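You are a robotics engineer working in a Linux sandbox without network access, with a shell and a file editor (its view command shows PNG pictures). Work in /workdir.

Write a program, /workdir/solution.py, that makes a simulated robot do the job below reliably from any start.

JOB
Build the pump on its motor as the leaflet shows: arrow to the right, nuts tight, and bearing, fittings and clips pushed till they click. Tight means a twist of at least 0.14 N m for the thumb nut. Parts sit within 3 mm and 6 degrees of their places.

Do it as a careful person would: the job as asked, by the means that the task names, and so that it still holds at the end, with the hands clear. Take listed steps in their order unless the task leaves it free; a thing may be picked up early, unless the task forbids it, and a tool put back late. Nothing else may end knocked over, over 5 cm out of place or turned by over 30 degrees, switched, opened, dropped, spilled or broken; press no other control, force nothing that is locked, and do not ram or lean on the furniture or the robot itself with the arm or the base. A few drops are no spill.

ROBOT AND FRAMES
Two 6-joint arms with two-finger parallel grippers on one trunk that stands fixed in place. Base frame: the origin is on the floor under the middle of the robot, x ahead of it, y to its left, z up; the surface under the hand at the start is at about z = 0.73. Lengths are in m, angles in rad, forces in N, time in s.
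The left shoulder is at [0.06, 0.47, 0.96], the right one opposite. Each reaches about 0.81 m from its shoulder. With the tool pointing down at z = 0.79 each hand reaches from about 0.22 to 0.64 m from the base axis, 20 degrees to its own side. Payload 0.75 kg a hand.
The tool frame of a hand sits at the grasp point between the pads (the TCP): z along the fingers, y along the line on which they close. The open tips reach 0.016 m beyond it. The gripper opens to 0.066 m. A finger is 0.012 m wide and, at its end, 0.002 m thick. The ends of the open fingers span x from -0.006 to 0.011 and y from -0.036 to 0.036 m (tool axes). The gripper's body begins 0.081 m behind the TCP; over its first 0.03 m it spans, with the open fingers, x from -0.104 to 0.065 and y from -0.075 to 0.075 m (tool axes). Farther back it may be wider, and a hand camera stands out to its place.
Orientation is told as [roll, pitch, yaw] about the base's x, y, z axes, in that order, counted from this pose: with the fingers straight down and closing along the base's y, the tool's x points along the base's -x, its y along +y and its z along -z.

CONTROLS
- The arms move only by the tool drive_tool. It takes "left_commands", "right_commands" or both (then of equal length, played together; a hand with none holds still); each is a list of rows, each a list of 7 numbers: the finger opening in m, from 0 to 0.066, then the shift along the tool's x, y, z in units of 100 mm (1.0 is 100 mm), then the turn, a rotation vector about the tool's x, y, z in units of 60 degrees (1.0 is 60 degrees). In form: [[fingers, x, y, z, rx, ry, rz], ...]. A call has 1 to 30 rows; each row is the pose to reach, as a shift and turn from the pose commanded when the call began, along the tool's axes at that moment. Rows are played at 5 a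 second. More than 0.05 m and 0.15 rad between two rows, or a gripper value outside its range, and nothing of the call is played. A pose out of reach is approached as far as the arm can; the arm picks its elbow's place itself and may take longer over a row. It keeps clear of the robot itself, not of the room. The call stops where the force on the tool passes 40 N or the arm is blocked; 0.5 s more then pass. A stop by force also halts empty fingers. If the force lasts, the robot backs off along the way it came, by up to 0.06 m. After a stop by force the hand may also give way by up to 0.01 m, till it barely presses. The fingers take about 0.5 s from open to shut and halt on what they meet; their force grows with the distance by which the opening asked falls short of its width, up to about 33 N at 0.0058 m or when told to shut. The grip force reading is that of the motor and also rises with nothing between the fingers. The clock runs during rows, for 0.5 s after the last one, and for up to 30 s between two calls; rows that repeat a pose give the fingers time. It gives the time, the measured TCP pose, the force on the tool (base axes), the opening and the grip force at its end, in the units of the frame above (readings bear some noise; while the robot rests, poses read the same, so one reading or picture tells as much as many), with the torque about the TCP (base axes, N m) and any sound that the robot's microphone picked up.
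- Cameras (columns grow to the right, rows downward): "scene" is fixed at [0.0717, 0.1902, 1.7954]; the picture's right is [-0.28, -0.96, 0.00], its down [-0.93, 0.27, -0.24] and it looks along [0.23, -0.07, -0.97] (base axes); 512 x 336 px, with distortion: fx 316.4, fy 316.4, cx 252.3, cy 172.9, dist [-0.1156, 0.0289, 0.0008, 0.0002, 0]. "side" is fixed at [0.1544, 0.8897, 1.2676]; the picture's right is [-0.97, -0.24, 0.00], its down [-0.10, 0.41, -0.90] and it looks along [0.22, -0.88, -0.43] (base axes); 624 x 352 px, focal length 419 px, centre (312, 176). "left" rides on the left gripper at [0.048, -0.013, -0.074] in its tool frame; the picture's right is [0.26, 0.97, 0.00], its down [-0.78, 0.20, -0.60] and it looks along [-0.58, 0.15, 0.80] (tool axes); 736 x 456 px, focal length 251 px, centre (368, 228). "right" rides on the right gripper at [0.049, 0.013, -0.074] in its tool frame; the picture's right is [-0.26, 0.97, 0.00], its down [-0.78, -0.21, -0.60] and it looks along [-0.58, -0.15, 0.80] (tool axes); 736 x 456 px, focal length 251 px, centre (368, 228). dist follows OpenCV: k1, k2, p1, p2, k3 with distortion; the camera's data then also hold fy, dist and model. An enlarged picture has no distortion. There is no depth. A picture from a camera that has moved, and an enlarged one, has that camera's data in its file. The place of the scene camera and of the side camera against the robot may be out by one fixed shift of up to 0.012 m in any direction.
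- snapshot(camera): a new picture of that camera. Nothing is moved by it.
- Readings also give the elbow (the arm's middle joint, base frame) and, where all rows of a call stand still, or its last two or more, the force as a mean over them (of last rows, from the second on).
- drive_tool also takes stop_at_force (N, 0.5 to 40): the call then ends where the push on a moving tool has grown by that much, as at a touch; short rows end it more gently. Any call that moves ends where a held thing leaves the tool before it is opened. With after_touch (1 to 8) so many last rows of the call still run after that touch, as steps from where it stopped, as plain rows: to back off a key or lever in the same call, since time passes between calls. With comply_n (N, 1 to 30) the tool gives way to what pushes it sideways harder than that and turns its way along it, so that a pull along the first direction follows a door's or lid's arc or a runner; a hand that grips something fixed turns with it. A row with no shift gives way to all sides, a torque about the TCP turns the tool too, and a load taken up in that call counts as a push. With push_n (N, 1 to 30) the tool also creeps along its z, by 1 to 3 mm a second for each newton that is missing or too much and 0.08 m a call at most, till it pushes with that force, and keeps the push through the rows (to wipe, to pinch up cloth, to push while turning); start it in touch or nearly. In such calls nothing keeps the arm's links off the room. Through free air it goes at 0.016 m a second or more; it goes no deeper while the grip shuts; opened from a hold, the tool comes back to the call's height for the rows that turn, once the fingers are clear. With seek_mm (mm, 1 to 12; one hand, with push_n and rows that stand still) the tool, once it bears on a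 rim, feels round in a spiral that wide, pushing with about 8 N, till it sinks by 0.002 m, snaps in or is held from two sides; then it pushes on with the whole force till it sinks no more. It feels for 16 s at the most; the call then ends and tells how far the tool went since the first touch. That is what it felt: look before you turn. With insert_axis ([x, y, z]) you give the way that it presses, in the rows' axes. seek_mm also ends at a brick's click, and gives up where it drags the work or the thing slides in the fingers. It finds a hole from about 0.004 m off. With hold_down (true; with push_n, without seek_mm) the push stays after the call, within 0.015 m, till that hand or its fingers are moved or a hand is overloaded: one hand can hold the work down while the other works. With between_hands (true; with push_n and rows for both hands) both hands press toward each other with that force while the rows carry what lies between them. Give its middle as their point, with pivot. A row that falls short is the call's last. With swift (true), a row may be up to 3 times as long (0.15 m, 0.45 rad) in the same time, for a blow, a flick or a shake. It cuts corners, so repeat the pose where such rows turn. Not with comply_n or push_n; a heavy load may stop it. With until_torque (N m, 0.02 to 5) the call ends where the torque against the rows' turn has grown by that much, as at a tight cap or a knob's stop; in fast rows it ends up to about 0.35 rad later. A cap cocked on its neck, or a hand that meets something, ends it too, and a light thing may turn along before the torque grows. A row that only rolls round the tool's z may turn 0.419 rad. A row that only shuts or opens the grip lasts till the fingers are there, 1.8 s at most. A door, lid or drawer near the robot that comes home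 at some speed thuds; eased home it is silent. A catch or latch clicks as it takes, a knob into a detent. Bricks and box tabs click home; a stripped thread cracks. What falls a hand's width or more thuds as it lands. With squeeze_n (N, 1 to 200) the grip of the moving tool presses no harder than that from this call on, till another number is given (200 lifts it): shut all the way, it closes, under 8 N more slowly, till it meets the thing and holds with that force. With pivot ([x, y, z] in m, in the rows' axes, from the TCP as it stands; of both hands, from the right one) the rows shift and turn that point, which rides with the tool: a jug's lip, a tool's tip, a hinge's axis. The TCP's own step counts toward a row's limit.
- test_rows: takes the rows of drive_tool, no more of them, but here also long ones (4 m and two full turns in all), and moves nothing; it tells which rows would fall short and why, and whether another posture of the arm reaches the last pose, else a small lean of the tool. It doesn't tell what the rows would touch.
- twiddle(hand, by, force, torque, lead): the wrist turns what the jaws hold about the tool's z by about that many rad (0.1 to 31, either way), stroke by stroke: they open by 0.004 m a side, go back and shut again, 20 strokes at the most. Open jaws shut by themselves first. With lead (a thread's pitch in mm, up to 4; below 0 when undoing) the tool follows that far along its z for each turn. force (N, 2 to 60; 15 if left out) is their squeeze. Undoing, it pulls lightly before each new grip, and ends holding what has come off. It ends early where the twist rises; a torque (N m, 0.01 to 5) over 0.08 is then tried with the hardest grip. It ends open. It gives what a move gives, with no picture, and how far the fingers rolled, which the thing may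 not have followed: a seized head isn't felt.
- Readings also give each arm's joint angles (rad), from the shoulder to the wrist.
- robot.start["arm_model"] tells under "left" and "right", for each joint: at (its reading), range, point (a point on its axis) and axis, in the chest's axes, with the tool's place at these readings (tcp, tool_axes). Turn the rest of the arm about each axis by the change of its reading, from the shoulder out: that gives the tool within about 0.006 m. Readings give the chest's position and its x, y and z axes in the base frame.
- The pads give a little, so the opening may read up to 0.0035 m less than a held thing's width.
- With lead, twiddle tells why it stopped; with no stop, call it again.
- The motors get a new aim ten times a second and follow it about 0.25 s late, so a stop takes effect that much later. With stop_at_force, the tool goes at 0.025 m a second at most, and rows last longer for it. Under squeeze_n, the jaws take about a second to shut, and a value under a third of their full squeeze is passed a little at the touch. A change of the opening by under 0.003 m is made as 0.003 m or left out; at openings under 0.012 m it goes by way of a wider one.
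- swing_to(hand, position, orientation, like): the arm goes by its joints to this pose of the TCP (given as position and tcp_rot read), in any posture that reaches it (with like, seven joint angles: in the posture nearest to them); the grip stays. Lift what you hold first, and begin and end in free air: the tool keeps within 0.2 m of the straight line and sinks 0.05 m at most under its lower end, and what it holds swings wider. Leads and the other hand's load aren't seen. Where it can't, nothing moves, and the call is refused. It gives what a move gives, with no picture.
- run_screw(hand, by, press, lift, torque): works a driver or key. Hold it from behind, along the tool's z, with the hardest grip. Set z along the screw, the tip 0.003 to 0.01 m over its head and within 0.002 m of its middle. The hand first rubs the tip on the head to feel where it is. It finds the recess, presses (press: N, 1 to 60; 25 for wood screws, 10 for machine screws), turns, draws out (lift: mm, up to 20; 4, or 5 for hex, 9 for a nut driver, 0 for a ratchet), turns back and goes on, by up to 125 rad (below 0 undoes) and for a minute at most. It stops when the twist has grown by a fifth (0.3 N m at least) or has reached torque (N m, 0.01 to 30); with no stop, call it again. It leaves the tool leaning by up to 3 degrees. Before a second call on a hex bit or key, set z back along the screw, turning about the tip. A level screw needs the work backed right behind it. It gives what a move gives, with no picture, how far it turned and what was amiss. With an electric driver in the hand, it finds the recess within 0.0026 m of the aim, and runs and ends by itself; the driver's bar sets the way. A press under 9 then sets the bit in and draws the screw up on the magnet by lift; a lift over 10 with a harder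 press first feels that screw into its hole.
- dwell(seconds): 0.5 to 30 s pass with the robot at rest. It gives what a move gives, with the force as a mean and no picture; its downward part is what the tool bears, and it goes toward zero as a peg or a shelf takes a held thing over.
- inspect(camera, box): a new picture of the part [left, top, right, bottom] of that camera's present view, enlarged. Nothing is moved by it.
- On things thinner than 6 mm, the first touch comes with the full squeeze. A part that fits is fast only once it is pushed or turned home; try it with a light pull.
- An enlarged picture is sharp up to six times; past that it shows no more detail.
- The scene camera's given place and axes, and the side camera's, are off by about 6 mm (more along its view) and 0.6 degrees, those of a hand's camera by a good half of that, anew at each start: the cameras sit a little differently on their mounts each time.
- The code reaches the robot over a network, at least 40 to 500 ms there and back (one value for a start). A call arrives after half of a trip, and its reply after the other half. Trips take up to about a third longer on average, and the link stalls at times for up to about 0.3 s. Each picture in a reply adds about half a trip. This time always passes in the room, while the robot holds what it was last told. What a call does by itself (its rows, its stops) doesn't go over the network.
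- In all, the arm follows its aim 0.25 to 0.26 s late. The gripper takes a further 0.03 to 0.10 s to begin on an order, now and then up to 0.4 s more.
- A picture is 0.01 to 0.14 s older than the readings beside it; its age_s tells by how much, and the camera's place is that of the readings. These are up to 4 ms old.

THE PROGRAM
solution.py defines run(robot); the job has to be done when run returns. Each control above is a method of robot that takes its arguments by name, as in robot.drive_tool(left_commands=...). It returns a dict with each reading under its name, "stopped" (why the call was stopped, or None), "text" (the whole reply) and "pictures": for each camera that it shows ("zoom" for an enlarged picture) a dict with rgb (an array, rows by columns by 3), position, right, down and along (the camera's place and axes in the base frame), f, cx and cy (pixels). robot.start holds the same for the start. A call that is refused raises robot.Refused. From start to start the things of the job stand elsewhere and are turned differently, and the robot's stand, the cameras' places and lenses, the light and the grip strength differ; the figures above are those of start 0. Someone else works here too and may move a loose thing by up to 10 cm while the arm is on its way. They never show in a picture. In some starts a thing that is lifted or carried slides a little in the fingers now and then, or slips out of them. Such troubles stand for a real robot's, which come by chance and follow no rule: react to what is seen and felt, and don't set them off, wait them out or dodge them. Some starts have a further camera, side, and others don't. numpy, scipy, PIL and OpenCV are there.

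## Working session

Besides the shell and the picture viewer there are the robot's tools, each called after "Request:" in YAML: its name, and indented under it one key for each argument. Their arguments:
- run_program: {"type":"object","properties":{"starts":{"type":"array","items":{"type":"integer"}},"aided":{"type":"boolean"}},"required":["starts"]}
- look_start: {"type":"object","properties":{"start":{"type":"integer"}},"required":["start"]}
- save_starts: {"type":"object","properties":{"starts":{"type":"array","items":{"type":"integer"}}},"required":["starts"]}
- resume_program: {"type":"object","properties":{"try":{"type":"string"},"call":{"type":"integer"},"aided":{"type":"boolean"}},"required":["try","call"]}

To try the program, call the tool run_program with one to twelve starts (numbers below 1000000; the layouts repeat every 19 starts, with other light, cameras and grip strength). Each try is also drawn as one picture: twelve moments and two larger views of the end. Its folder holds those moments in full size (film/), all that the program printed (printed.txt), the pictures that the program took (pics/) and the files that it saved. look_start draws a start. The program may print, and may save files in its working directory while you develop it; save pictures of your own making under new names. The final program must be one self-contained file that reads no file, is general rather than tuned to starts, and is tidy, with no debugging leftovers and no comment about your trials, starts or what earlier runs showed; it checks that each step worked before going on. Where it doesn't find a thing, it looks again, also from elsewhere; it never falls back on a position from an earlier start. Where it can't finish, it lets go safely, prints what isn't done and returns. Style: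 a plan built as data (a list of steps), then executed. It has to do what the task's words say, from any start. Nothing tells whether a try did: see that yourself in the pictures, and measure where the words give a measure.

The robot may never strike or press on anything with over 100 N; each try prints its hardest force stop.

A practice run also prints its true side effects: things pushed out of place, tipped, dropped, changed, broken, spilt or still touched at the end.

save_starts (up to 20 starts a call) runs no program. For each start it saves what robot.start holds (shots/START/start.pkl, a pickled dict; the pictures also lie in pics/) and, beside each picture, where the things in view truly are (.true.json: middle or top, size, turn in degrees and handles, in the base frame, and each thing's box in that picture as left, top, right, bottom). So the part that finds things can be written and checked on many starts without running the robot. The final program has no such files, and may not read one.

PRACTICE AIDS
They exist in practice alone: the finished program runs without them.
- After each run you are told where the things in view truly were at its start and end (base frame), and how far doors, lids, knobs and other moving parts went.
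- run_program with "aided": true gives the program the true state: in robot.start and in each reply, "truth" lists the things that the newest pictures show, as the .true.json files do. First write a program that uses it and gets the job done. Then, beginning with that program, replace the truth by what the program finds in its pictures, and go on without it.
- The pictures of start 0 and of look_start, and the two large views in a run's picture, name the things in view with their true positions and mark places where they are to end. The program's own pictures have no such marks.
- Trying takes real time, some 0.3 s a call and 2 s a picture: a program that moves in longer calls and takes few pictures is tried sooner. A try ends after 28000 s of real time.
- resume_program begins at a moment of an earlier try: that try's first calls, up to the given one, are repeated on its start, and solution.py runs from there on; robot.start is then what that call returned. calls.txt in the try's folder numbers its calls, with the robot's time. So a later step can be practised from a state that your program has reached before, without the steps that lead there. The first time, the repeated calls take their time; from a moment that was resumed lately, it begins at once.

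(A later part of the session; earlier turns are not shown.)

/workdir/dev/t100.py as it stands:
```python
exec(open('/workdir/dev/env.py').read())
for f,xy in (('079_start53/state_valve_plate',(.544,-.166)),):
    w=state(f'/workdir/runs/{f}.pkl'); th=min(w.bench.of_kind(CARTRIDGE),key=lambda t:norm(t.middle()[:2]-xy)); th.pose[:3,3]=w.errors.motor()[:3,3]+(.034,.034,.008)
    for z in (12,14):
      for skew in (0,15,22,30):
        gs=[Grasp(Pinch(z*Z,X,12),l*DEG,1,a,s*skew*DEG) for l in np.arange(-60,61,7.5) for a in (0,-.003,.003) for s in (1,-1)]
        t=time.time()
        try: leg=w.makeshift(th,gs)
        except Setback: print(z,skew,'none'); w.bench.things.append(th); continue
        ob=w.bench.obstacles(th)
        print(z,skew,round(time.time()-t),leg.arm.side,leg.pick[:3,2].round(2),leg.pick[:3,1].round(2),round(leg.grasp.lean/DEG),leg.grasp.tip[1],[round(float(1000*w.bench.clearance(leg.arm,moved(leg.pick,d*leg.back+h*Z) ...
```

```bash
cd /workdir && cat src/l_join.py && cat src/e_models.py
```

```text
# ---------------------------------------------------------------- joining parts

CHECK_LOOKS = [(0, 0.6, 0.17), (0.7, 0.5, 0.17), (-0.7, 0.5, 0.17)]
PUSHES, STIR = (7, 12, 16, 20, 24, 28, 32), 0.4
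ENTERED, WEDGED = 0.003, 14 * DEG
TRIES = [(0, 0), (0, 0), (0, 0), (1.3, 0), (-1.3, 0), (0, 1.2), (0, -1.2), (2.6, 0), (-2.6, 0)]


class Step:
    """A part of the pump: how it is joined, its seat on its parent, over what length it slides in and with what
    play (all in mm), and by how many degrees it may be turned in its seat."""

    def __init__(self, name, kind, joint, parent, seat, entry, play, axes=None, turned=(0,)):
        self.name, self.kind, self.joint, self.parent = name, kind, joint, parent
        self.seats = [frame(axes, np.multiply(seat, MM)) @ turn(angle * DEG * Z) for angle in turned]
        self.entry, self.play = entry * MM, play * MM


class Joint:
    """The work on a part that is laid into its seat. Poses are in the motor's frame; every part goes in against
    its own z."""

    short = 0.0

    def __init__(self, shop, step):
        self.shop, self.eyes, self.step, self.kind = shop, shop.eyes, step, step.kind
        self.places = (self.eyes.built[step.parent].pose if step.parent else np.eye(4)) @ np.array(step.seats)
        self.seat = self.place = self.places[0]
        self.lead = max(step.entry + 0.015, (STUD_TOP + 0.01 - self.seat[2, 3]) * self.seat[2, 2])
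        self.arm = min(shop.arms, key=lambda arm: norm((arm.tool() - self.world())[:3, 3]))
        self.inside, self.withdrawals, self.adoptions = step.name in self.eyes.built, 0, 0

    def world(self, distance=0.0, aside=(0, 0)):
        """The part's pose so far before its seat, in the base frame."""
        return self.shop.errors.motor() @ self.seat @ shift(*aside, distance)

    def tool(self, distance, aside=(0, 0)):
        return self.world(distance, aside) @ inv(self.arm.held.pose)

    def miss(self):
        """The step from the seat to the held part, in the seat's axes."""
        return gap(self.kind.twin(inv(self.world()) @ self.arm.tool() @ self.arm.held.pose, np.eye(4)), np.eye(4))

    def look(self):
        """Sees the held part and the pump in one picture; gives the miss."""
        arm = self.arm
        view = self.eyes.pump_top(arm, self.kind, inv(self.shop.errors.motor()) @ arm.tool() @ arm.held.pose)
        if not self.eyes.see_load(arm, view) and (self.kind.squash or not self.inside):
            raise Setback(f"the {self.step.name} can't be made out in the fingers")
        self.eyes.see_pump(arm, view, guide=self.step.parent)
        log("   J", (self.miss() * KK).round(1), "F", arm.force.round(), tr(self.shop, self.kind.name.split()[-1], .83))
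        return self.miss()

    def work(self):
        """Goes through the step, from wherever it has got to."""
        if self.kind.is_plate and not self.inside and self.adoptions < 3:
            self.adopt()
        if not self.inside:
            self.fetch()
            self.shop.go(self.arm, self.tool(self.lead))
            with self.shop.bench.attempt(self.tool(self.short)):
                self.hover()
                self.enter()
        if self.arm.held:
            self.drive()
            self.release()
        self.finish()

    def recover(self):
        """Lets go of a part that has entered its seat or sticks there. Any other is drawn back, and every second
        time put down to be taken anew."""
        if not self.inside:
            self.shop.regain()
        self.arm = arm = self.shop.holder() or self.arm
        if arm.held and not self.inside and norm(self.miss()[:3]) < self.lead + 0.01:
            back = moved(arm.tool(), self.world()[:3, 2] * (self.lead - self.miss()[2]))
            self.inside = bool(arm.glide(within_reach(arm, back), 0.005, free=False)) and self.miss()[2] < self.lead / 2
            self.withdrawals += 1
            if not self.inside and self.withdrawals % 2 == 0:
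                self.shop.set_aside(arm)
        if arm.held and self.inside:
            self.release()

    def adopt(self):
        """Goes on with a plate that has slipped on to the studs; one that hangs there is pushed on its high side."""
        for thing in self.shop.bench.of_kind(self.kind):
            pose = self.kind.twin(inv(self.shop.errors.motor()) @ thing.pose, self.place)
            miss, rise = gap(pose, self.place), pose[2, :2]
            if norm(miss[:2]) < 0.005 and miss[2] < self.step.entry - ENTERED and abs(miss[5]) < 4 * DEG:
                self.shop.bench.things.remove(thing)
                self.eyes.list_part(self.step.name, Thing(self.kind, pose))
                self.inside, self.adoptions = True, self.adoptions + 1
                if miss[2] > 0.004:
                    self.push((4, 4, 4), aside=0.016 * unit(rise) * (norm(rise) > 5 * DEG))
                self.eyes.list_part(self.step.name, Thing(self.kind, self.place))

    def fetch(self):
        self.arm, pose = self.shop.fetch(self.kind, self.places @ shift(z=self.short), self.world()[:3, 2] * self.lead)
        self.place = min(self.places, key=lambda place: norm(gap(self.kind.twin(place, pose), pose)[3:]))
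        self.seat = self.kind.twin(self.place, pose)

    def hover(self):
        """Holds the part where its way in begins."""
        for _ in range(4):
            if norm(self.look()[:2]) < 0.003:
                return
            self.arm.glide(self.tool(self.lead))
        raise Setback(f"the {self.step.name} can't be held over its place")

    def line_up(self, aside):
        for _ in range(4):
            self.arm.friction.doubt()
            self.arm.glide(self.tool(self.step.entry + 0.005, aside), 0.006)
            miss = self.look()
            if norm(miss[:2] - aside) < 1.3 * self.step.play and norm(miss[3:]) < self.step.play / self.kind.radius:
                return

    def asides(self):
        """Where to try the part round its seat: mostly along the camera's view, where sight is least sure."""
        along = unit(apply(inv(self.world()) @ self.arm.tool(), self.arm.camera[:3, 3])[:2])
        return self.step.play * np.array(TRIES) @ np.array([along, (-along[1], along[0])])

    def enter(self):
        """Tries the part in its seat's mouth, against the last miss and a little to one side, till it goes in."""
        step, trim = self.step, np.zeros(2)
        for aside in self.asides():
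            self.line_up(aside)
            for beyond in (0.005, 0.008, 0.012):
                self.arm.glide(self.tool(step.entry - beyond, aside + trim), 0.003, free=False)
                miss = self.look()
                depth = step.entry - miss[2] - 0.5 * self.kind.radius * norm(miss[3:5])
                if depth > ENTERED:
                    self.inside = True
                    return
                if beyond > 0.005 and (self.kind.is_plate or depth < 0.001):
                    break
            trim = np.clip(trim + 0.6 * (aside - miss[:2]), -0.003, 0.003)
        raise Setback(f"the {step.name} doesn't go in")

    def lean(self, force):
        """Pushes on the held part, with the hand as it has to stand for the seat."""
        arm = self.arm
        return arm.press(-force * self.world()[:3, 2], (arm.tool() @ arm.held.pose)[:3, 3], self.tool(self.miss()[2]),
                         STIR * self.kind.is_plate)

    def drive(self):
        """Slides the part on to its seat."""
        if self.miss()[2] > 0.02:
            self.arm.glide(self.tool(0.011), 0.006, free=False)
            self.look()
        self.arm.glide(self.tool(-0.001), 0.003, free=False)
        for force in (4, 8, 10):
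            if self.look()[2] < 0.0015:
                break
            self.lean(force)

    def release(self):
        """Opens the fingers while they still push a little, so as not to draw the part out again."""
        arm = self.arm
        arm.ease(0.4)
        self.shop.let_go(arm)
        self.eyes.list_part(self.step.name, Thing(self.kind, self.place))
        arm.glide(raised(arm.tool(), 0.03))

    def check(self):
        """Lists the part where it is seen, from elsewhere if need be; gives its distance from the seat."""
        name = self.step.name
        for arm, look in [(self.arm, None), *((arm, look) for look in CHECK_LOOKS for arm in self.shop.arms)]:
            if look:
                self.shop.look_at(arm, self.world()[:3, 3], *look)
            seen = self.eyes.see_built(arm, name, self.step.parent)
            if seen is not None:
                miss = gap(inv(self.place) @ seen, np.eye(4))
                log("   CHECK", name, miss * KK)
                step = (*np.clip(miss[:2], -0.0008, 0.0008), miss[2] * (miss[2] > 0.0015), 0, 0, miss[5])
                self.eyes.list_part(name, Thing(self.kind, self.place @ moved(np.eye(4), step)))
                return miss[2]
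        self.eyes.list_part(name, None)
        self.inside = False
        self.shop.search_pump(self.kind)
        raise Setback(f"the {name} isn't seen in its place")

    def push(self, forces, done=lambda: False, aside=(0, 0)):
        """Pushes the part on with the fingertips, harder and harder."""
        shop, motor = self.shop, self.shop.errors.motor
        choice = Place(shop.bench, shop.arms, self.kind, [motor() @ self.eyes.built[self.step.name].pose @ shift(*aside)],
                       0.02 * self.world()[:3, 2], PICK_PLAY, grasps=self.kind.pushes).choice()
        if choice is None:
            raise Setback(f"no hand can push the {self.step.name}")
        arm, grasp, pose = choice[0], choice[1], inv(motor()) @ choice[2]
        self.arm = arm
        log("   PUSH", arm.side, grasp.lean / DEG, grasp.width)

        def tool(distance):
            return motor() @ pose @ shift(z=distance) @ inv(grasp.pose)

        def look():
            self.eyes.see_pump(arm, self.eyes.pump_top(arm, self.kind, pose), guide=self.step.parent)
            return apply(inv(motor() @ pose) @ arm.tool(), grasp.tip) - apply(inv(grasp.pose), grasp.tip)
        arm.grip(grasp.width + PICK_PLAY)
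        shop.go(arm, tool(self.lead))
        miss = look()
        for distance in (0.003, 0.001, 0.001, 0.001):
            arm.friction.doubt()
            arm.glide(tool(distance), 0.006)
            miss = look()
            log("   tip", miss * 1000)
            if norm(miss[:2]) < 0.0012 and miss[2] < 0.004:
                break
        self.eyes.distrust(self.step.name)
        arm.grip(grasp.width)
        arm.glide(tool(-0.005), 0.002, free=False)
        miss = look()
        for force in forces:
            if arm.press(-force * self.world()[:3, 2], apply(arm.tool(), grasp.tip), tool(miss[2]),
                         STIR * self.kind.is_plate) or done():
                break
            miss = look()
            log("   pushed", force, miss * 1000)
            if norm(miss[:2]) > 0.005:
                break
        arm.ease()
        arm.grip(grasp.width + PICK_PLAY)
        arm.glide(tool(0.025))

    def finish(self):
        if self.check() > 0.002:
            self.push((4, 8, 14))
            if self.check() > 0.0025:
                raise Setback(f"the {self.step.name} stands proud of its seat")


class Pressing(Joint):
    """A snug part with no room for the fingers beside it: it is set into its bore and pushed home from above."""

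    short, loose = 0.003, False

    def drive(self):
        self.loose = True

    def finish(self):
        if self.loose:
            self.check()
            self.push((4, 8))
            self.loose = False
        super().finish()


class Draping(Joint):
    """The fingertips reach below the soft sheet, so it is let go a little above its seat."""

    short = 0.005

    def adopt(self):
        """A sheet that hangs steeply on two studs jams if it is pushed: it is taken off by its low side."""
        shop = self.shop
        for thing in shop.bench.of_kind(self.kind):
            if thing.is_perched() and 0.5 < thing.pose[2, 2] < np.cos(WEDGED):
                x, y = min(circle(19, 4), key=lambda side: thing.pose[2, :2] @ side)
                pinch = Pinch((x, y, 1), (-y, x, 0), 58)
                grasps = [Grasp(pinch, lean * DEG, way) for lean in np.arange(-60, 61, 7.5) for way in (1, -1)]
                shop.pick(shop.makeshift(thing, grasps, twins=False))
                shop.set_aside(shop.holder())
        super().adopt()

    def drive(self):
        self.arm.glide(self.tool(self.step.entry - 0.018), 0.004, free=False)
        self.look()
        for _ in range(3):
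            hold = self.arm.held.pose
            short = max(0.007 - apply(inv(hold), TIP)[2] + 0.005 * abs(hold[0, 2]), 0) + 0.002
            self.arm.glide(self.tool(short), 0.005, free=False)
            if self.look()[2] < short + 0.002:
                break


class Clicking(Joint):
    """A part that is pushed till it is heard to click."""

    def __init__(self, shop, step):
        super().__init__(shop, step)
        self.clicks = self.heard()
        self.forces = PUSHES[:-2] if self.seat[2, 2] > 0.5 else PUSHES

    def heard(self):
        return sum(arm.clicks for arm in self.shop.arms)

    def clicked(self):
        return self.heard() > self.clicks

    def drive(self):
        """Leans harder and harder on the part, till it clicks or the fingers slide on it. One that lies level might
        fall out unclicked, so it gets the whole force while it is held."""
        arm = self.arm
        arm.glide(self.tool(-0.001), 0.003, free=False)
        limit = arm.tool()[:3, 3] @ self.world()[:3, 2] - max(self.look()[2], 0) - 0.006
        for force in itertools.takewhile(lambda _: not self.clicked(), self.forces):
            self.lean(force)
            log("   leant", force)
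            if self.clicked() or arm.tool()[:3, 3] @ self.world()[:3, 2] < limit:
                return
            if self.look()[2] > self.step.entry - ENTERED:
                self.inside, self.forces = False, [more for more in self.forces if more > force] or [force]
                raise Setback(f"the {self.step.name} has been drawn out again")

    def finish(self):
        self.check()
        if not self.clicked():
            self.push(PUSHES, self.clicked)
            self.check()
        if not self.clicked():
            raise Setback(f"the {self.step.name} doesn't click")
# ---------------------------------------------------------------- the gripper, the motor and the parts

TIP = np.array([2.4, 0.0, 16.0]) * MM
WIDEST = 0.066
STUDS, STUD_TOP = corners(22), 0.1667
BORES = circle(16, 4)


def box(x0, x1, y0, y1):
    return [(x0, y0), (x1, y0), (x1, y1), (x0, y1)]


def finger(side):
    """One shut finger in the tool's frame: a wedge with a window, on its carriage."""
    def spot(x, z, outer=False):
        return x, side * (min(2.1 + 0.43 * (16 - z), 25) if outer else 0.14 + 0.1 * (16 - z)), z
    tip, root = [(-2.7, 16), (7.4, 16)], [(-18.1, -28), (15.8, -28)]
    shape = Shape().line(spot(*tip[0]), spot(*tip[1])).line(spot(*tip[1], True), spot(*root[1], True))
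    for a, b in [*zip(tip, root), ((1.1, -1.9), (-8.0, -28)), ((1.1, -1.9), (6.3, -28))]:
        shape.line(spot(*a), spot(*b))
    heel = [(-18.1, -28), (16, -29), (26, -36), (30, -45), (27, -53), (-24, -46), (-22, -55)]
    for outline in (tip + root, heel, box(-19, 20, -76, -50)):
        shape.solid([spot(*corner, outer) for corner in outline for outer in (False, True)])
    return shape


FINGERS = {side: finger(side) for side in (-1, 1)}
PALM = (Shape().block(box(-21, 22, -75, 75), -106, -74).block(box(-35, 35, -38, 38), -235, -100)
        .block(box(-106, -30, -28, 28), -140, -92).block(box(22, 67, -27, 27), -112, -62))


def fingers(opening):
    return Shape().add(FINGERS[-1], shift(y=-opening / 2)).add(FINGERS[1], shift(y=opening / 2))


def touches_both(points, opening):
    """Whether each finger has one of the points, which are in the tool's frame, at its pad."""
    return all(FINGERS[side].clearance(points - side * opening / 2 * Y) < 0.003 for side in FINGERS)


def studs_shape():
    shape = Shape()
    for stud in STUDS:
        shape.drum(2.5, 90, 2.5, 164, stud, rims=(False, False)).ball(2.5, (*stud, 163.9))
    return shape


def motor_shape():
    shape = Shape().drum(38, 8, 38, 32).drum(29.5, 32, 29.5, 85, rims=(True, False)).slab(29, 5, 85, 90)
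    shape.drum(4, 90, 4, 100.2, rims=(False, True)).ring(3.2, 101)
    for screw in box(-45, 45, -52, 52):
        shape.ring(4.5, 9, screw)
    return shape.add(MOTOR_STUDS)


def plate_shape(low, high, under=(), over=(), centres=BORES):
    """A plate with its stud holes, and rings of the given radii on its two faces."""
    shape = Shape().slab(29, 5.1, low, high)
    for z, radii in ((low, under), (high, over)):
        for radius, centre in (*itertools.product([3.1], STUDS), *itertools.product(radii, centres)):
            shape.ring(radius, z, centre)
    return shape


def bearing_shape():
    shape = Shape().drum(14.5, 0, 14.5, 13.5).drum(14.5, 13.5, 13.8, 14, rims=(False, False))
    for radius in (13.2, 10.2, 8.95, 4.2):
        shape.ring(radius, 14)
    return shape


def diaphragm_shape():
    shape = plate_shape(7, 11, [], [6.56, 8.63])
    for peg in circle(9.9, 4):
        shape.drum(4.4, 0.5, 4.4, 7, peg)
    return shape


def cartridge_shape():
    shape = Shape().drum(4.5, 0, 6, 1.5, rims=(True, False)).drum(6, 1.5, 6, 16.4)
    return shape.drum(6, 16.4, 5.4, 17, rims=(False, False)).drum(4.7, 17, 3.9, 18)


def cover_shape():
    arrow = [(19.2, 0), (3.9, 9.3), (3.9, 3.15), (-17.1, 3.15), (-17.1, -3.15), (3.9, -3.15), (3.9, -9.3)]
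    shape = plate_shape(0, 30, [7.45]).loop(arrow, 30.6)
    port = Shape().drum(9, 29, 9, 37, rims=(True, False)).drum(11.5, 37, 11.5, 40).ring(6.6, 40)
    for side in (-1, 1):
        shape.add(port, frame(rot(side * 90 * DEG * Y), (0, 0, 15 * MM)))
    return shape


def nut_shape():
    shape = Shape().drum(6, 0, 6, 4.2).ring(10, 4.2).ring(10, 13.6).ring(9.6, 14).flank(10.25, 5, 10.25, 13)
    shape.solid([(*p, z) for r, z in ((10, 4.2), (10, 13.6), (9.6, 14)) for p in circle(r, 24)])
    return shape.ring(2.85, 14).ring(2.85, 0)


def fitting_shape():
    shape = Shape().drum(4.7, 0, 6.2, 1.5).drum(6.2, 1.5, 6.2, 10, rims=(False, True))
    shape.ring(6.3, 3.9).ring(6.3, 5.8).drum(11.1, 10, 11.1, 13).drum(9, 13, 9, 18)
    shape.prism(circle(13.86, 6, phase=30 * DEG), 18, 30).drum(6.1, 30, 6.1, 37)
    return shape.drum(6.9, 37, 6, 44).drum(6.9, 44, 6, 51).drum(6.4, 51, 4.9, 54)


def clip_shape():
    flat = Shape().prism(box(-14, 14, 21.6, 34), -6.5, 6.5)
    for low, high in ((3.6, 6.5), (-6.5, -3.6)):
        flat.prism(box(-14, 14, 18, 21.6), low, high)
        for s in (-1, 1):
            flat.prism([(14 * s, 0), (14 * s, 18), (9.6 * s, 18), (9.6 * s, 2.8), (11.6 * s, 0)], low, high)
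    return Shape().add(flat, turn(90 * DEG * X))


def holder_shape():
    shape = Shape().prism(corners(52), 0, 6)
    for nest in corners(26):
        shape.drum(9, 6, 9, 10, nest).ring(6.6, 10, nest)
    return shape


MOTOR_STUDS = studs_shape()
MOTOR_BODY, MOTOR_PLATE = motor_shape(), Shape().prism(box(-55, 55, -62, 62), 0, 8)
MOTOR = Shape().add(MOTOR_BODY).add(MOTOR_PLATE)
MOTOR_CLOUD = MOTOR.cloud(0.003)
LEAFLET_HALF, LEAFLET_SLOPE = 0.212, np.array([0.5, 0.0, 0.866])
LEAFLET = Shape().solid([(x, y, z) for x, z in ((0, 0), (152, 263), (170, 0)) for y in (-212, 212)])
BASE_PLATE = Shape().block(box(-300, 178, -602, 602), 778, 838)
```

```bash
cd /workdir && cat src/i_bench.py && cat src/m_screw.py && ls runs | tail -8 && cat runs/082_start53/out.txt | tail -80
```

```text
# ---------------------------------------------------------------- what is on the table

CELL = 0.0015
SHADED_ROWS = 50
PALM_MARGIN = 0.005
SAME_POSE = np.repeat([0.012, 15 * DEG], 3)
GRID = np.stack(np.meshgrid(np.arange(0.15, 0.82, CELL), np.arange(-0.72, 0.72, CELL), [TABLE + 0.008],
                            indexing="ij"), axis=-1)[:, :, 0]


class Tints:
    """A wide picture's brightness and tint, each against that of the wooden table."""

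    def __init__(self, view, blockers):
        self.view, self.blockers = view, blockers
        logs = np.log(cv2.GaussianBlur(view.rgb.astype(np.float32), (0, 0), 0.8) + 6)
        self.image = logs @ np.array([[0, 1, 0], [1, -1, 0], [0, -1, 1]], np.float32).T
        pixels, depth = view.project(GRID[::8, ::8].reshape(-1, 3))
        table = sample(self.image, pixels[None])[0][view.holds(pixels) & (depth > 0.05)]
        table = table[table[:, 0] > np.quantile(table[:, 0], 0.9) - 0.9]
        warmth = table[:, 1] - table[:, 2]
        self.wood = np.median(table[warmth > np.quantile(warmth, 0.85) - 0.15], axis=0)
        self.image -= self.wood

    def at(self, points):
        """The tints at the points (rows by columns), how unlike wood they are, and which are in the picture."""
        pixels, depth = self.view.project(points)
        tints = sample(self.image, pixels)
        return tints, np.hypot(tints[..., 1] / 0.1, tints[..., 2] / 0.15), self.view.holds(pixels) & (depth > 0.05)

    def hidden(self, points, blockers=None, grown=0.003):
        return (blockers or self.blockers).hides(points, self.view.pose[:3, 3], grown)


class Bench:
    """The loose things and the obstacles, as they were last seen."""

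    def __init__(self, eyes):
        self.eyes, self.things, self.shunned, self.nearest, self.fallen = eyes, [], [], 0.35, None
        self.furnish(Shape())

    @contextlib.contextmanager
    def attempt(self, tool):
        """A pose of the tool at which something goes wrong is shunned from then on."""
        self.shunned.append(tool)
        yield
        self.shunned.pop()

    def furnish(self, leaflet):
        self.furniture = Shape().add(BASE_PLATE).add(leaflet)
        self.furniture_cloud = self.furniture.cloud(0.012)

    def fixed(self):
        return Shape().add(self.eyes.pump, self.eyes.errors.motor(), edges=False).add(self.furniture)

    def of_kind(self, kind):
        return [thing for thing in self.things if thing.kind is kind]

    def obstacles(self, without=None):
        """Points on the pump and on the loose things."""
        return np.vstack([apply(self.eyes.errors.motor(), self.eyes.pump_cloud),
                          *(apply(t.pose, t.kind.cloud) for t in self.things if t is not without)])

    def clearance(self, arm, tool, opening, obstacles, load=None):
        """How far the hand, its load and the forearm stay from everything, less a margin for bulky things."""
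        grip = fingers(opening)
        if load:
            grip.add(load.kind.shape, load.pose, edges=False)
        local, bulky = apply(inv(tool), obstacles), apply(inv(tool), self.furniture_cloud)
        local = np.vstack([local[np.abs(local + 0.1 * Z).max(axis=1) < 0.2], bulky[np.abs(bulky).max(axis=1) < 0.26]])
        tips, palm = apply(tool, grip.vertices()), apply(tool, PALM.vertices())
        wrist = apply(tool, arm.linkage.wrist_in_tool)
        along, offsets = unit(arm.linkage.shoulder - wrist), obstacles[::3] - wrist
        offsets -= np.maximum(offsets @ along, 0)[:, None] * along
        return min(grip.clearance(local[np.abs(local).max(axis=1) < 0.11]), PALM.clearance(local) - PALM_MARGIN,
                   tips[:, 2].min() - TABLE + 0.003, palm[:, 2].min() - TABLE - PALM_MARGIN,
                   self.furniture.clearance(np.vstack([tips, palm])) - PALM_MARGIN,
                   np.linalg.norm(offsets, axis=1).min() - 0.045)

    def ground(self, point):
        """The height of what a thing at that place rests on."""
        if np.all(np.abs(apply(inv(self.eyes.errors.motor()), point)[:2]) < (0.055, 0.062)):
            return MOTOR_FOOT + 0.008
        holders = [t for t in self.of_kind(HOLDER) if norm((t.middle() - point)[:2]) > 0.015]
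        return TABLE + 0.0085 * any(np.abs(apply(inv(t.pose), point)[:2]).max() < 0.052 for t in holders)

    def resting(self, thing):
        """The thing's pose as it must lie on level ground; on the pump it may lie anyhow."""
        return thing.pose if thing.is_perched() else thing.kind.settled(thing.pose, self.ground(thing.middle()))

    def see(self, arm, thing, doubt=0.004):
        """Looks closely at a loose thing and corrects its pose."""
        kind = thing.kind
        view = arm.look(apply(thing.pose, kind.vertices), 0.004 + 2 * doubt)
        prior = self.resting(thing)
        blockers = self.eyes.blockers(arm).add(self.fixed())
        for height, tilt in ((0.0005, 0.3 * DEG), (0.005, 8 * DEG))[thing.is_perched():]:
            cov = spread((doubt, doubt, height), (tilt, tilt, 5 * DEG), lever=prior[:3, 3] - thing.middle())
            fit = self.eyes.sight(arm, view, kind.shape, prior, cov, blockers=blockers)
            if fit.good:
                reverse = kind.is_reversed(fit.pose, fit.traces[0].view, blockers)
                thing.pose = fit.seen @ kind.mark.reverse if reverse else fit.seen
                self.enter(thing)
                if reverse:
                    raise Setback(f"the {kind.name} lies the other way round")
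                return
        self.things = [other for other in self.things if other is not thing]
        raise Setback(f"the {kind.name} isn't where it was")

    def glance(self, arm):
        view = arm.look()
        return Tints(view.placed(arm.tool() @ view.pose), self.eyes.blockers(arm).add(self.fixed()))

    def find_leaflet(self, glances):
        """Places the leaflet where the pictures show paper inside its lower edges and none outside."""
        def rim(inset):
            half = LEAFLET_HALF - inset
            return np.array([y * Y + inset * LEAFLET_SLOPE for y in np.linspace(-half, half, 16)]
                            + [s * half * Y + d * LEAFLET_SLOPE for s in (-1, 1) for d in np.linspace(0.01, 0.12, 8)])
        centre, step = np.array([*self.eyes.errors.motor()[:2, 3] + (0.21, 0), 0]), np.array([0.012, 0.02, 4 * DEG])
        papers, signs = [], np.repeat([1, -1], 32)
        for glance in glances:
            rows, columns = np.mgrid[:glance.view.size[1]:2, :glance.view.size[0]:2]
            rays = glance.view.rays(np.column_stack([columns.ravel(), rows.ravel()]))
            hidden = glance.hidden(glance.view.pose[:3, 3] + 0.3 * unit(rays)).reshape(rows.shape)
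            tints = glance.image[::2, ::2]
            paper = np.clip(1.5 - np.linalg.norm(tints[..., 1:] - GREY, axis=2) / 0.12, -1, 1)
            papers.append((np.minimum(paper, np.clip(3 * tints[..., 0] + 1, -1, 1)) * ~hidden).astype(np.float32))
        for span, inset in ((9, 0.009), (5, 0.003)):
            points = np.vstack([rim(inset), rim(-inset)])
            places = centre + step * np.array(list(itertools.product(range(-span, span + 1), repeat=3)))
            poses = [frame(rot(yaw * Z), (x, y, TABLE)) for x, y, yaw in places]
            world, scores = np.array([apply(pose, points) for pose in poses]), 0
            for glance, paper in zip(glances, papers):
                pixels, depth = glance.view.project(world)
                scores += (sample(paper, pixels / 2) * (glance.view.holds(pixels) & (depth > 0.05))) @ signs
            centre, step = places[np.argmax(scores)], step / 4
        log("leaflet", centre * (1000, 1000, 57.3), scores.max())
        self.furnish(Shape().add(LEAFLET, poses[np.argmax(scores)]))

    def strike(self, glance):
        """Strikes out the things that are gone from a wide picture."""
        for thing in list(self.things):
            points = apply(thing.pose, thing.kind.cloud)[::3]
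            _, odd, shown = (values[0] for values in glance.at(points[None]))
            shown &= ~glance.hidden(points)
            if shown.mean() > 0.7 and (odd[shown] > 0.45).mean() < 0.3:
                log("gone", thing.kind.name, thing.middle() * 1000)
                self.things.remove(thing)

    def unexplained(self, arm, glance, region):
        """Where a wide picture shows something new: unlike wood, on a grey plate unlike both wood and grey, and
        in the robot's shadow at the table's near edge unlike the rest of that shadow."""
        tints, odd, shown = glance.at(GRID)
        motor, grey = self.eyes.errors.motor(), HOLDER.tints[0]
        fixed = self.eyes.blockers(arm).add(self.eyes.tower, motor, edges=False)
        known, plates = Shape().add(self.furniture), Shape().add(MOTOR_PLATE, motor)
        for thing in self.things:
            if thing.sure:
                (plates if thing.kind is HOLDER else known).add(thing.kind.shape, thing.pose, edges=False)
        share = np.clip(tints[..., 1:] @ grey / (grey @ grey), 0, 1.2)
        vivid = np.linalg.norm(tints[..., 1:] - share[..., None] * grey, axis=2) > 0.2
        marked, shaded = shown & (odd > 0.62) & region, tints[:SHADED_ROWS]
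        shadow = np.median([np.roll(shaded, cells, axis=1) for cells in (-90, -70, -50, 50, 70, 90)], axis=0)
        marked[:SHADED_ROWS] &= np.linalg.norm((shaded - shadow) / (0.5, 0.1, 0.15), axis=2) > 0.7
        for shape, grown, masked in ((fixed, 0.003, True), (known, 0.007, True), (plates, 0.006, ~vivid)):
            asked = marked & masked
            marked[asked] = ~glance.hidden(GRID[asked], shape, grown)
        marked = cv2.morphologyEx(marked.astype(np.uint8), cv2.MORPH_CLOSE, np.ones((3, 3)))
        return cv2.morphologyEx(marked, cv2.MORPH_OPEN, np.ones((3, 3)))

    def scan(self, arm, around=None, radius=0.45):
        """Brings the list of things up to date from a wide picture. A patch that fits nothing may be two things."""
        glance = self.glance(arm)
        self.strike(glance)
        around = glance.view.pose[:3, 3] if around is None else around
        tints, odd, _ = glance.at(GRID)
        marked = self.unexplained(arm, glance, np.linalg.norm(GRID[..., :2] - around[:2], axis=2) < radius + 0.1)
        keep_scan(glance, marked)
        count, labels, stats, _ = cv2.connectedComponentsWithStats(marked)

        def explain(cells):
            place = GRID[cells].mean(axis=0)
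            covered = any(norm((t.middle() - place)[:2]) < 0.6 * t.kind.radius for t in self.things
                          if t.sure and t.kind is not HOLDER)
            if covered or norm((place - around)[:2]) > radius:
                return True
            tint = np.average(tints[cells][:, 1:], axis=0, weights=np.minimum(odd[cells], 3) ** 2)
            return self.identify(arm, glance.view, place, ConvexHull(GRID[cells][:, :2]).volume, tint)
        for k in np.argsort(-stats[:, 4]):
            area, blob = stats[k, 4] * CELL ** 2, labels == k
            if k and area > 60e-6 and stats[k, 2:4].max() * CELL < 0.17 and not explain(blob) and area > 400e-6:
                offsets = GRID - GRID[blob].mean(axis=0)
                half = offsets @ np.linalg.svd(offsets[blob], full_matrices=False)[2][0] > 0
                explain(blob & half)
                explain(blob & ~half)

    def identify(self, arm, wide, place, area, tint):
        """Fits the kinds of like tint and size to an enlarged picture of a patch, and lists the best if it is good."""
        def cover(kind, rest):
            pixels = wide.project(apply(shift(*place[:2], ground) @ rest, kind.vertices))[0]
            return ConvexHull(wide.on_plane(pixels, GRID[0, 0, 2])[:, :2]).volume
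        ground = self.ground(place)
        place = wide.on_plane(wide.project(place)[0], place[2] + ground - TABLE)
        options = [(kind, rest, odds) for kind in KINDS for rest, odds in kind.lies(kind is self.fallen)
                   if kind.resembles(tint) and 0.2 < area / cover(kind, rest) < 2.8]
        log("patch", place * 1000, round(area * 1e6), tint, [k.name for k, *_ in options])
        if not options:
            return False
        view = arm.look(place[None], 2 * max(kind.radius for kind, *_ in options))
        view = view.placed(arm.tool() @ view.pose)
        blockers, fits = self.eyes.blockers(arm).add(self.fixed()), []
        for kind, rest, odds in options:
            guesses = [shift(*place[:2], ground) @ yaw @ rest for yaw in kind.yaws(rest)]
            cov = spread((0.015, 0.015, 0.004), (1.5 * DEG, 1.5 * DEG, 15 * DEG))
            fit = locate(kind.shape, [view], guesses, cov, 0.006 + 0.4 * kind.radius, blockers, reaches=(12, 6, 3))
            whole = Trace(kind.shape, fit.pose, view, border=-400)
            fit.kind, fit.merit = kind, odds * fit.merit * min(1, 0.25 + fit.count / max(len(whole.points), 1))
            fits.append(fit)
        best = max(fits, key=lambda fit: fit.merit)
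        log("    ", [(f.kind.name, round(f.merit, 2)) for f in fits])
        note(best.kind.name.replace(" ", "_"), best)
        if best.merit < 0.48:
            return False
        kind = best.kind
        thing = Thing(kind, best.pose @ kind.mark.reverse if kind.is_reversed(best.pose, view, blockers) else best.pose)
        thing.sure = best.merit > 0.62
        for other in self.things:
            if other.kind is kind and np.all(np.abs(gap(kind.twin(thing.pose, other.pose), other.pose)) < SAME_POSE):
                thing, other.sure = other, True
        self.enter(thing)
        return True

    def search_pump(self, arm, kind):
        """Lists a part of this kind that has come to lie on the pump or hangs on its studs, if there is one."""
        eyes = self.eyes
        deck = max([0.09, *(apply(p.pose, p.kind.vertices)[:, 2].max() for p in eyes.built.values() if p.kind.is_plate)])
        poses = [shift(z=deck) @ yaw @ rest for rest in kind.rests for yaw in kind.yaws(rest)]
        if kind.is_plate:
            poses = [shift(z=STUD_TOP - 0.004) @ yaw for yaw in kind.yaws(kind.rests[0])]
            poses += [shift(z=z) @ turn(tilt) @ yaw for z in np.arange(deck, STUD_TOP, 0.012)
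                      for tilt in tilts(12 * DEG)[:5] for yaw in spins(4)[:4 // kind.folds]]
        view = arm.look(apply(eyes.errors.motor(), [(0, 0, deck), (0, 0, STUD_TOP + 0.02)]), 0.05)
        eyes.see_pump(arm, view)
        view, blockers = view.placed(arm.tool() @ view.pose), eyes.blockers(arm).add(self.fixed())
        fit = locate(kind.shape, [view], list(eyes.errors.motor() @ poses), spread(0.015, 15 * DEG),
                     0.012 if kind.is_plate else 0.035, blockers, tries=8)
        note("perch", fit)
        thing = Thing(kind, fit.pose @ kind.mark.reverse if kind.is_reversed(fit.pose, view, blockers) else fit.pose)
        fitted = any(norm(apply(eyes.errors.motor(), part.middle()) - thing.middle()) < 0.8 * kind.radius
                     for part in eyes.built.values() if part.kind is kind)
        whole = fit.count > 0.5 * len(Trace(kind.shape, fit.pose, view).points)
        if fit.merit > 0.52 and whole and thing.is_perched() and not fitted:
            self.enter(thing)
        return thing in self.things

    def enter(self, thing):
        """Lists a thing in place of whatever was thought to lie just there."""
        def overlaps(other):
            apart = norm((other.middle() - thing.middle())[:2])
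            stacked = (other.kind is HOLDER) != (thing.kind is HOLDER)
            return other is thing or apart < 0.5 * (other.kind.radius + thing.kind.radius) and not stacked
        self.things = [other for other in self.things if not overlaps(other)] + [thing]
# ---------------------------------------------------------------- turning a nut

STROKE_STEP = 7 * DEG
STROKE_HOLDS = [Grasp(KNURL, lean * DEG).pose for lean in range(0, 43, 6)]
STROKE_OPENING = 0.03
PITCH, TURNS = 0.0008, 6.0
TIGHT, WRIST_FRICTION = 0.14, 0.025


class Turning(Joint):
    """The work on a thumb nut: strokes about its stud, which the hand makes at a lean where it must."""

    turns = TURNS

    def height(self):
        return PITCH * max(TURNS - self.turns, 0)

    def at(self, hold, angles, sunk=0.0):
        """The tool's poses for a hold on the nut, so far clockwise."""
        return self.world(self.height() - sunk) @ np.array([turn(-angle * Z) for angle in angles]) @ inv(hold)

    def passable(self, arm, hold, angles):
        """Which of the angles the arm can turn to with this hold, each from the one before it."""
        tools, obstacles = self.at(hold, angles), self.shop.bench.obstacles()
        free = (discomfort(arm, tools) < 2.2) & (arm.linkage.slack(tools) > 0.012)
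        free[1:] &= ~(np.abs(np.diff(arm.posture_for(tools), axis=0)).max(axis=1) > 3 * STROKE_STEP)
        free[free] = [self.shop.bench.clearance(arm, tool, STROKE_OPENING, obstacles) > 0.002 for tool in tools[free]]
        return free

    def sweep(self, arm, hold):
        """The angles of the longest stroke that the arm can make with this hold."""
        angles = np.arange(-2 * np.pi, 2 * np.pi, STROKE_STEP)
        free = self.passable(arm, hold, angles)
        runs = [list(run) for good, run in itertools.groupby(range(len(angles)), free.__getitem__) if good]
        return angles[max(runs, key=len, default=[])]

    def swing(self, hold, angles):
        """Turns the hand through the angles; it bears down on the nut till the thread must have taken."""
        tools = self.at(hold, angles, 0.004 * (self.turns < 1))
        self.turns += len(angles) * STROKE_STEP / (2 * np.pi)
        return self.arm.follow(self.arm.posture_for(tools), free=False, settle=0)

    def twist(self):
        """The torque with which the nut holds back the hand, from the wrist's last joint."""
        arm, axis = self.arm, self.arm.tool()[:3, 2]
        return arm.torque @ axis / (self.world()[:3, 2] @ axis) - WRIST_FRICTION

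    def fetch(self):
        super().fetch()
        self.turns = 0.0
        angles = self.sweep(self.arm, self.arm.held.pose)
        if len(angles) > 1:
            self.seat = self.seat @ turn(-angles[1] * Z)

    def drive(self):
        """Starts the nut on its thread, as far as the hand can turn it in the grasp that brought it, and watches
        that it stays on the stud."""
        hold, angles = self.arm.held.pose, np.arange(0, 2 * np.pi, STROKE_STEP)
        angles = angles[1:][np.logical_and.accumulate(self.passable(self.arm, hold, angles)[1:])]
        self.lean(4)
        for first in range(0, len(angles), 12):
            self.swing(hold, angles[first:first + 12])
            miss = self.look()
            if norm(miss[:2]) > 0.0038 or miss[2] > self.step.entry - 0.001:
                self.inside = False
                raise Setback(f"the {self.step.name} has come off its stud")

    def take(self, hold, angle):
        """Shuts the fingers on the nut where a stroke begins."""
        arm = self.arm
        self.eyes.list_part(self.step.name, Thing(self.kind, self.place @ shift(z=self.height())))
        for _ in range(3):
            self.eyes.see_pump(arm, self.eyes.pump_top(arm, self.kind, self.place))
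            tool = self.at(hold, [angle])[0]
            if norm(gap(arm.tool(), tool)[:3]) < 0.0025:
                break
            arm.friction.doubt()
            arm.glide(tool)
        arm.grip(0)
        if arm.opening < 0.015:
            raise Setback(f"the fingers don't find the {self.step.name}")

    def stroke(self, hold, angles):
        """One stroke and the way back; gives the twists that were read once the nut held back."""
        arm, done, twists, stopped = self.arm, 1, [], None
        self.take(hold, angles[0])
        while done < len(angles) and len(twists) < 3 and not stopped:
            part = angles[done:done + (2 if twists else 12 if self.turns < TURNS - 0.6 else 4)]
            done += len(part)
            stopped = self.swing(hold, part)
            log("   twist", round(self.turns, 2), round(self.twist(), 3), self.arm.force, tr(self.shop)[-4:])
            if not stopped and (twists or self.twist() > 0.1 and self.turns > TURNS - 1):
                twists.append(self.twist())
                if twists[-1] > 2 * TIGHT or norm(arm.force) > 20:
                    break
        arm.grip(STROKE_OPENING)
        if stopped:
            arm.glide(raised(arm.tool(), 0.02))
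        if arm.follow(arm.posture_for(self.at(hold, angles[:done][::-1], -0.02 * bool(stopped))), settle=1):
            raise Setback(f"the hand was stopped beside the {self.step.name}")
        return twists

    def finish(self):
        """Turns the nut till two strokes out of three have read the twist that is asked for."""
        if self.turns < TURNS:
            self.check()
        self.arm, hold, angles = max(((arm, hold, self.sweep(arm, hold)) for arm in self.shop.arms for hold in STROKE_HOLDS),
                                     key=lambda way: len(way[2]) * abs(way[1][2, 2]))
        log("   STROKES", self.arm.side, np.arccos(-hold[2, 2]) / DEG, len(angles))
        if len(angles) < 5:
            raise Setback(f"no hand can turn the {self.step.name}")
        self.arm.grip(STROKE_OPENING)
        self.shop.go(self.arm, raised(self.at(hold, angles[:1])[0], 0.025))
        twists, limit = [], max(self.turns, TURNS) + 2.5
        while sum(twist >= TIGHT for twist in twists[-3:]) < 2:
            if self.turns > limit:
                raise Setback(f"the {self.step.name} doesn't get tight")
            twists.append(max(self.stroke(hold, angles), default=0))
        self.arm.glide(raised(self.arm.tool(), 0.025))
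        log("   TIGHT", np.round(twists, 3), self.turns)
        if self.check() > 0.003:
            raise Setback(f"the {self.step.name} stands proud of the cover")
079_start60
079_start61
079_start62
079_start63
079_start64
080_start54
081_start53
082_start53
[514 179s] sight 35 s=0.57 z=0.6 n=85 [ 542.25 -165.42  739.62]
[514 179s]    mark cartridge 0.77 0.0
[514 179s]    miss [-3.45 -3.11  5.28]
[516 181s] sight 36 s=0.56 z=1.3 n=101 [ 542.99 -165.46  739.9 ]
[516 181s]    mark cartridge 0.76 0.0
[516 181s]    miss [-4.57 -3.1   5.19]
[518 183s] sight 37 s=0.59 z=0.4 n=108 [ 543.41 -165.81  739.94]
[518 183s]    mark cartridge 0.75 0.0
[518 183s]    miss [-4.6  -3.32  5.83]
[518 183s] SETBACK the fingers don't get round the cartridge
[519 184s] zoom 38 setback
[519 184s] SAVED setback6 call 519 clock None
[520 195s] LEG cartridge right 52 True 0.0 [ 543.33 -165.62  748.98] 0.005
[520 196s]    SIDESTEP [0.   0.01 0.03] [0.77 1.11 0.97 1.05 1.42 3.05] [ 6.32 11.11 12.42 12.57 13.23 16.1 ]
[524 207s] scan 39 [ 5.02  0.1  -0.29]
[525 208s] sight 40 s=0.67 z=0.5 n=101 [ 542.98 -165.06  740.09]
[525 208s]    mark cartridge 0.91 0.0
[527 210s] sight 41 s=0.62 z=0.6 n=103 [ 542.11 -165.26  739.65]
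[527 210s]    mark cartridge 0.82 0.0
[527 210s]    miss [ 2.    1.75 21.15]
[529 212s] sight 42 s=0.60 z=0.2 n=97 [ 542.32 -165.31  739.87]
[529 212s]    mark cartridge 0.75 0.0
[529 212s]    miss [-4.05 -4.78  7.54]
[531 214s] sight 43 s=0.60 z=0.5 n=96 [ 542.33 -165.25  739.61]
[531 214s]    mark cartridge 0.74 0.0
[531 214s]    miss [-4.14 -4.56  7.61]
[533 215s] sight 44 s=0.60 z=0.6 n=117 [ 543.05 -165.99  739.92]
[533 215s]    mark cartridge 0.75 0.0
[533 215s]    miss [-5.07 -4.96  8.53]
[533 215s] SETBACK the fingers don't get round the cartridge
[534 216s] zoom 45 setback
[534 216s] SAVED setback7 call 534 clock None
[535 227s] LEG cartridge right 52 True 0.0 [ 542.92 -165.74  748.95] 0.005
[536 234s]    ROBOT drive_tool stopped in row 8 (right hand): the force on the tool passed its limit at 47 N (the readings are from after the stop); the commanded pose is now the measured one []
[536 234s]    STOP stopped in row 8 (right hand): the force on the tool passed its limit at 47 N (the readings are from after the stop); the commanded pose is now the measured one [ 0.9   0.98  1.03 -0.98  1.31  1.88] [ 0.96  1.01  1.01 -1.01  1.35  2.05]
[536 234s] SETBACK the right arm was stopped on its way
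[537 235s] zoom 46 setback
[537 235s] SAVED setback8 call 537 clock None
[537 245s] LEG cartridge right 52 True 0.0 [ 542.92 -165.74  748.95] 0.005
[537 246s]    SIDESTEP [0.   0.01 0.01] [-0.23 -0.13  0.61  3.73  4.96 16.52] [ 5.82 11.53 11.87 13.05 15.63 18.62]
[541 258s] scan 47 [ 5.09  0.1  -0.29]
[541 258s] patch [ 519.62 -103.9   738.  ] 70 [ 0.05 -0.07] []
[542 258s] sight 48 s=0.67 z=0.6 n=97 [ 542.01 -164.91  739.58]
[542 258s]    mark cartridge 0.91 0.0
[544 260s] sight 49 s=0.63 z=0.6 n=98 [ 542.27 -165.41  739.57]
[544 260s]    mark cartridge 0.79 0.0
[544 260s]    miss [ 0.81  2.51 22.16]
[546 262s] sight 50 s=0.59 z=0.6 n=119 [ 543.08 -165.53  739.97]
[546 262s]    mark cartridge 0.73 0.0
[546 262s]    miss [-2.4  -4.86  8.12]
[548 264s] sight 51 s=0.60 z=0.7 n=99 [ 541.86 -164.68  739.72]
[548 264s]    mark cartridge 0.7 0.0
[548 264s]    miss [-1.83 -4.75  7.08]
[550 265s] sight 52 s=0.60 z=1.0 n=119 [ 543.29 -166.21  739.94]
[550 265s]    mark cartridge 0.72 0.0
[550 265s]    miss [-2.23 -4.73  7.94]
[550 265s] SETBACK the fingers don't get round the cartridge
[551 266s] zoom 53 setback
[551 266s] SAVED setback9 call 551 clock None
[552 277s] LEG cartridge right 52 True 0.0 [ 543.06 -165.78  748.95] 0.005
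[552 278s]    SIDESTEP [0.01 0.01 0.03] [2.51 2.77 2.31 1.35 1.78 3.46] [ 7.31 10.8  10.63 10.44 11.62 14.49]
[556 290s] scan 54 [ 5.06  0.1  -0.29]
[557 291s] sight 55 s=0.68 z=1.2 n=97 [ 541.67 -164.92  738.7 ]
[557 291s]    mark cartridge 0.91 0.0
[559 293s] sight 56 s=0.62 z=0.3 n=100 [ 542.2  -164.65  740.03]
[559 293s]    mark cartridge 0.81 0.0
[559 293s]    miss [-1.64  2.1  20.6 ]
[561 294s] sight 57 s=0.59 z=0.9 n=118 [ 543.06 -166.2   739.81]
[561 294s]    mark cartridge 0.78 0.0
[561 294s]    miss [-4.69 -4.45  8.61]
[563 296s] sight 58 s=0.60 z=0.4 n=115 [ 542.74 -165.69  739.85]
[563 296s]    mark cartridge 0.73 0.0
[563 296s]    miss [-4.8  -4.43  8.58]
[565 297s] sight 59 s=0.58 z=0.6 n=116 [ 543.09 -165.18  740.28]
[565 297s]    mark cartridge 0.82 0.0
[565 297s]    miss [-4.79 -4.56  8.57]
[565 297s] SETBACK the fingers don't get round the cartridge
[566 298s] zoom 60 setback
[566 298s] SAVED setback10 call 566 clock None
[567 299s] FAILED the fingers don't get round the cartridge
```

```bash
cd /workdir && awk '/SAVED cartridge_3/{f=1} f{print} /SAVED cartridge_4/{if(f)exit}' runs/079_start53/out.txt | grep -v "mark\|   J\|patch\|scan" | cut -c1-170 | head -70; time python3 dev/t100.py 2>&1 | head -3
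```

```text
[424 763s] SAVED cartridge_3 call 424 clock None
[424 763s] STEP cartridge 4
[424 774s] LEG cartridge right 49 True 0.0 [ 542.3  -165.94  747.44] 0.005
[429 786s]      [('bearing', 0.14)]
[429 786s] bearing 279 s=0.17 z=1.1 n=226 [ 571.62 -235.32  729.74]
[430 787s]      [('bearing', 0.08), ('cartridge', 0.16), ('cartridge', 0.22), ('cartridge', 0.21)]
[430 787s] cartridge 280 s=0.29 z=0.9 n=63 [ 568.93 -211.27  736.14]
[431 788s]      [('bearing', 0.24), ('diaphragm', 0.17), ('cartridge', 0.28), ('cartridge', 0.24), ('cartridge', 0.22)]
[431 788s] cartridge 281 s=0.32 z=0.9 n=36 [ 579.04 -257.92  729.59]
[432 789s] sight 282 s=0.71 z=1.1 n=119 [ 541.74 -164.68  739.3 ]
[434 792s] sight 283 s=0.65 z=1.0 n=110 [ 541.94 -164.76  739.25]
[434 792s]    miss [18.04 -2.19 19.06]
[436 794s] sight 284 s=0.42 z=0.9 n=108 [ 542.43 -164.11  740.84]
[436 794s]    miss [-2.03 -2.7   2.85]
[438 796s] sight 285 s=0.49 z=0.6 n=104 [ 542.49 -164.7   740.13]
[438 796s]    miss [-2.34 -2.88  3.32]
[440 798s] sight 286 s=0.55 z=1.2 n=84 [ 541.74 -164.77  739.03]
[440 798s]    miss [-1.01 -2.8   4.12]
[440 798s] SETBACK the fingers don't get round the cartridge
[441 799s] zoom 287 setback
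[441 799s] SAVED setback1 call 441 clock None
[441 810s] LEG cartridge right 49 True 0.0 [ 541.99 -164.61  748.55] 0.005
[442 818s]    ROBOT drive_tool stopped in row 8 (right hand): the force on the tool passed its limit at 44 N (the readings are from after the stop); the commanded pose is
[442 818s]    STOP stopped in row 8 (right hand): the force on the tool passed its limit at 44 N (the readings are from after the stop); the commanded pose is now the mea
[442 818s] SETBACK the right arm was stopped on its way
[443 818s] zoom 288 setback
[443 819s] SAVED setback2 call 443 clock None
[443 832s] LEG cartridge right 49 True 0.0 [ 541.99 -164.61  748.55] 0.005
[447 847s]      [('bearing', 0.13)]
[447 847s] bearing 290 s=0.16 z=1.3 n=226 [ 571.87 -233.06  730.62]
[448 848s]      [('cartridge', 0.17), ('cartridge', 0.22), ('cartridge', 0.18)]
[448 848s] cartridge 291 s=0.23 z=0.6 n=125 [ 595.94 -225.78  734.67]
[449 849s]      [('bearing', 0.17), ('cartridge', 0.24), ('cartridge', 0.22), ('cartridge', 0.23)]
[449 849s] cartridge 292 s=0.24 z=1.3 n=86 [ 587.13 -267.44  732.05]
[450 850s] sight 293 s=0.73 z=1.4 n=145 [ 543.03 -165.13  739.49]
[452 852s] sight 294 s=0.66 z=1.2 n=112 [ 541.61 -164.98  739.2 ]
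[452 852s]    miss [15.93 -2.62 21.57]
[454 854s] sight 295 s=0.62 z=1.2 n=125 [ 543.54 -166.18  740.06]
[454 854s]    miss [-1.02 -4.21  9.18]
[456 856s] sight 296 s=0.65 z=1.0 n=99 [ 542.15 -165.21  739.46]
[456 856s]    miss [-1.29 -4.38  7.33]
[458 858s] sight 297 s=0.62 z=1.2 n=121 [ 542.95 -166.16  739.65]
[458 858s]    miss [-1.85 -4.6   8.07]
[458 858s] SETBACK the fingers don't get round the cartridge
[459 859s] zoom 298 setback
[459 859s] SAVED setback3 call 459 clock None
[460 869s] LEG cartridge right 49 True 0.0 [ 542.85 -165.82  748.81] 0.005
[461 877s]    ROBOT drive_tool stopped in row 8 (right hand): the force on the tool passed its limit at 45 N (the readings are from after the stop); the commanded pose is
[461 877s]    STOP stopped in row 8 (right hand): the force on the tool passed its limit at 45 N (the readings are from after the stop); the commanded pose is now the mea
[461 877s] SETBACK the right arm was stopped on its way
[462 877s] zoom 299 setback
[462 877s] SAVED setback4 call 462 clock None
[462 890s] LEG cartridge right 49 True 0.0 [ 542.85 -165.82  748.81] 0.005
[466 904s]      [('bearing', 0.13)]
[466 904s] bearing 301 s=0.16 z=1.1 n=221 [ 572.69 -233.75  729.36]
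[467 905s]      [('cartridge', 0.2), ('cartridge', 0.22), ('cartridge', 0.19)]
[467 905s] cartridge 302 s=0.23 z=0.7 n=124 [ 594.63 -223.02  735.49]
[468 906s]      [('bearing', 0.17), ('cartridge', 0.24), ('cartridge', 0.21), ('cartridge', 0.21)]
[468 906s] cartridge 303 s=0.25 z=1.4 n=85 [ 589.51 -270.92  729.23]
[469 907s] sight 304 s=0.70 z=1.0 n=122 [ 541.9  -164.02  739.35]
[471 909s] sight 305 s=0.68 z=1.5 n=130 [ 542.89 -165.2   739.93]
[471 909s]    miss [15.43 -1.4  18.65]
[473 912s] sight 306 s=0.32 z=1.1 n=107 [ 542.7  -163.2   740.91]
[473 912s] sight 307 s=0.67 z=1.1 n=114 [ 542.79 -164.79  740.86]
[473 912s]    miss [-0.49 -1.92  2.09]
[475 915s] sight 308 s=0.47 z=1.0 n=109 [ 542.59 -164.8   739.98]
[475 915s]    miss [ 0.23 -1.38  0.22]
[476 916s]    grip 0.0104
[478 919s] load 309 s=0.33 z=1.3 n=104 [11.7   1.91 23.23]
[478 919s] load 310 s=0.44 z=2.0 n=103 [11.81 -0.33 23.3 ]
12 0 4 right [ 0.58 -0.54 -0.61] [0.68 0.73 0.  ] 52 0.0 [-3.3, -2.1, 0.3, 11.2, 19.4, 19.8] 0.27
12 15 3 right [ 0.48 -0.55 -0.68] [ 0.62  0.76 -0.18] 45 0.0 [-3.3, -1.6, 1.3, 13.2, 21.6, 21.1] 0.42
12 22 3 right [ 0.63 -0.53 -0.56] [ 0.5   0.83 -0.23] 52 -0.003 [-3.5, -2.6, 1.0, 9.9, 23.2, 23.8] 0.28
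real	0m27.368s
user	0m27.537s
sys	0m0.082s
```

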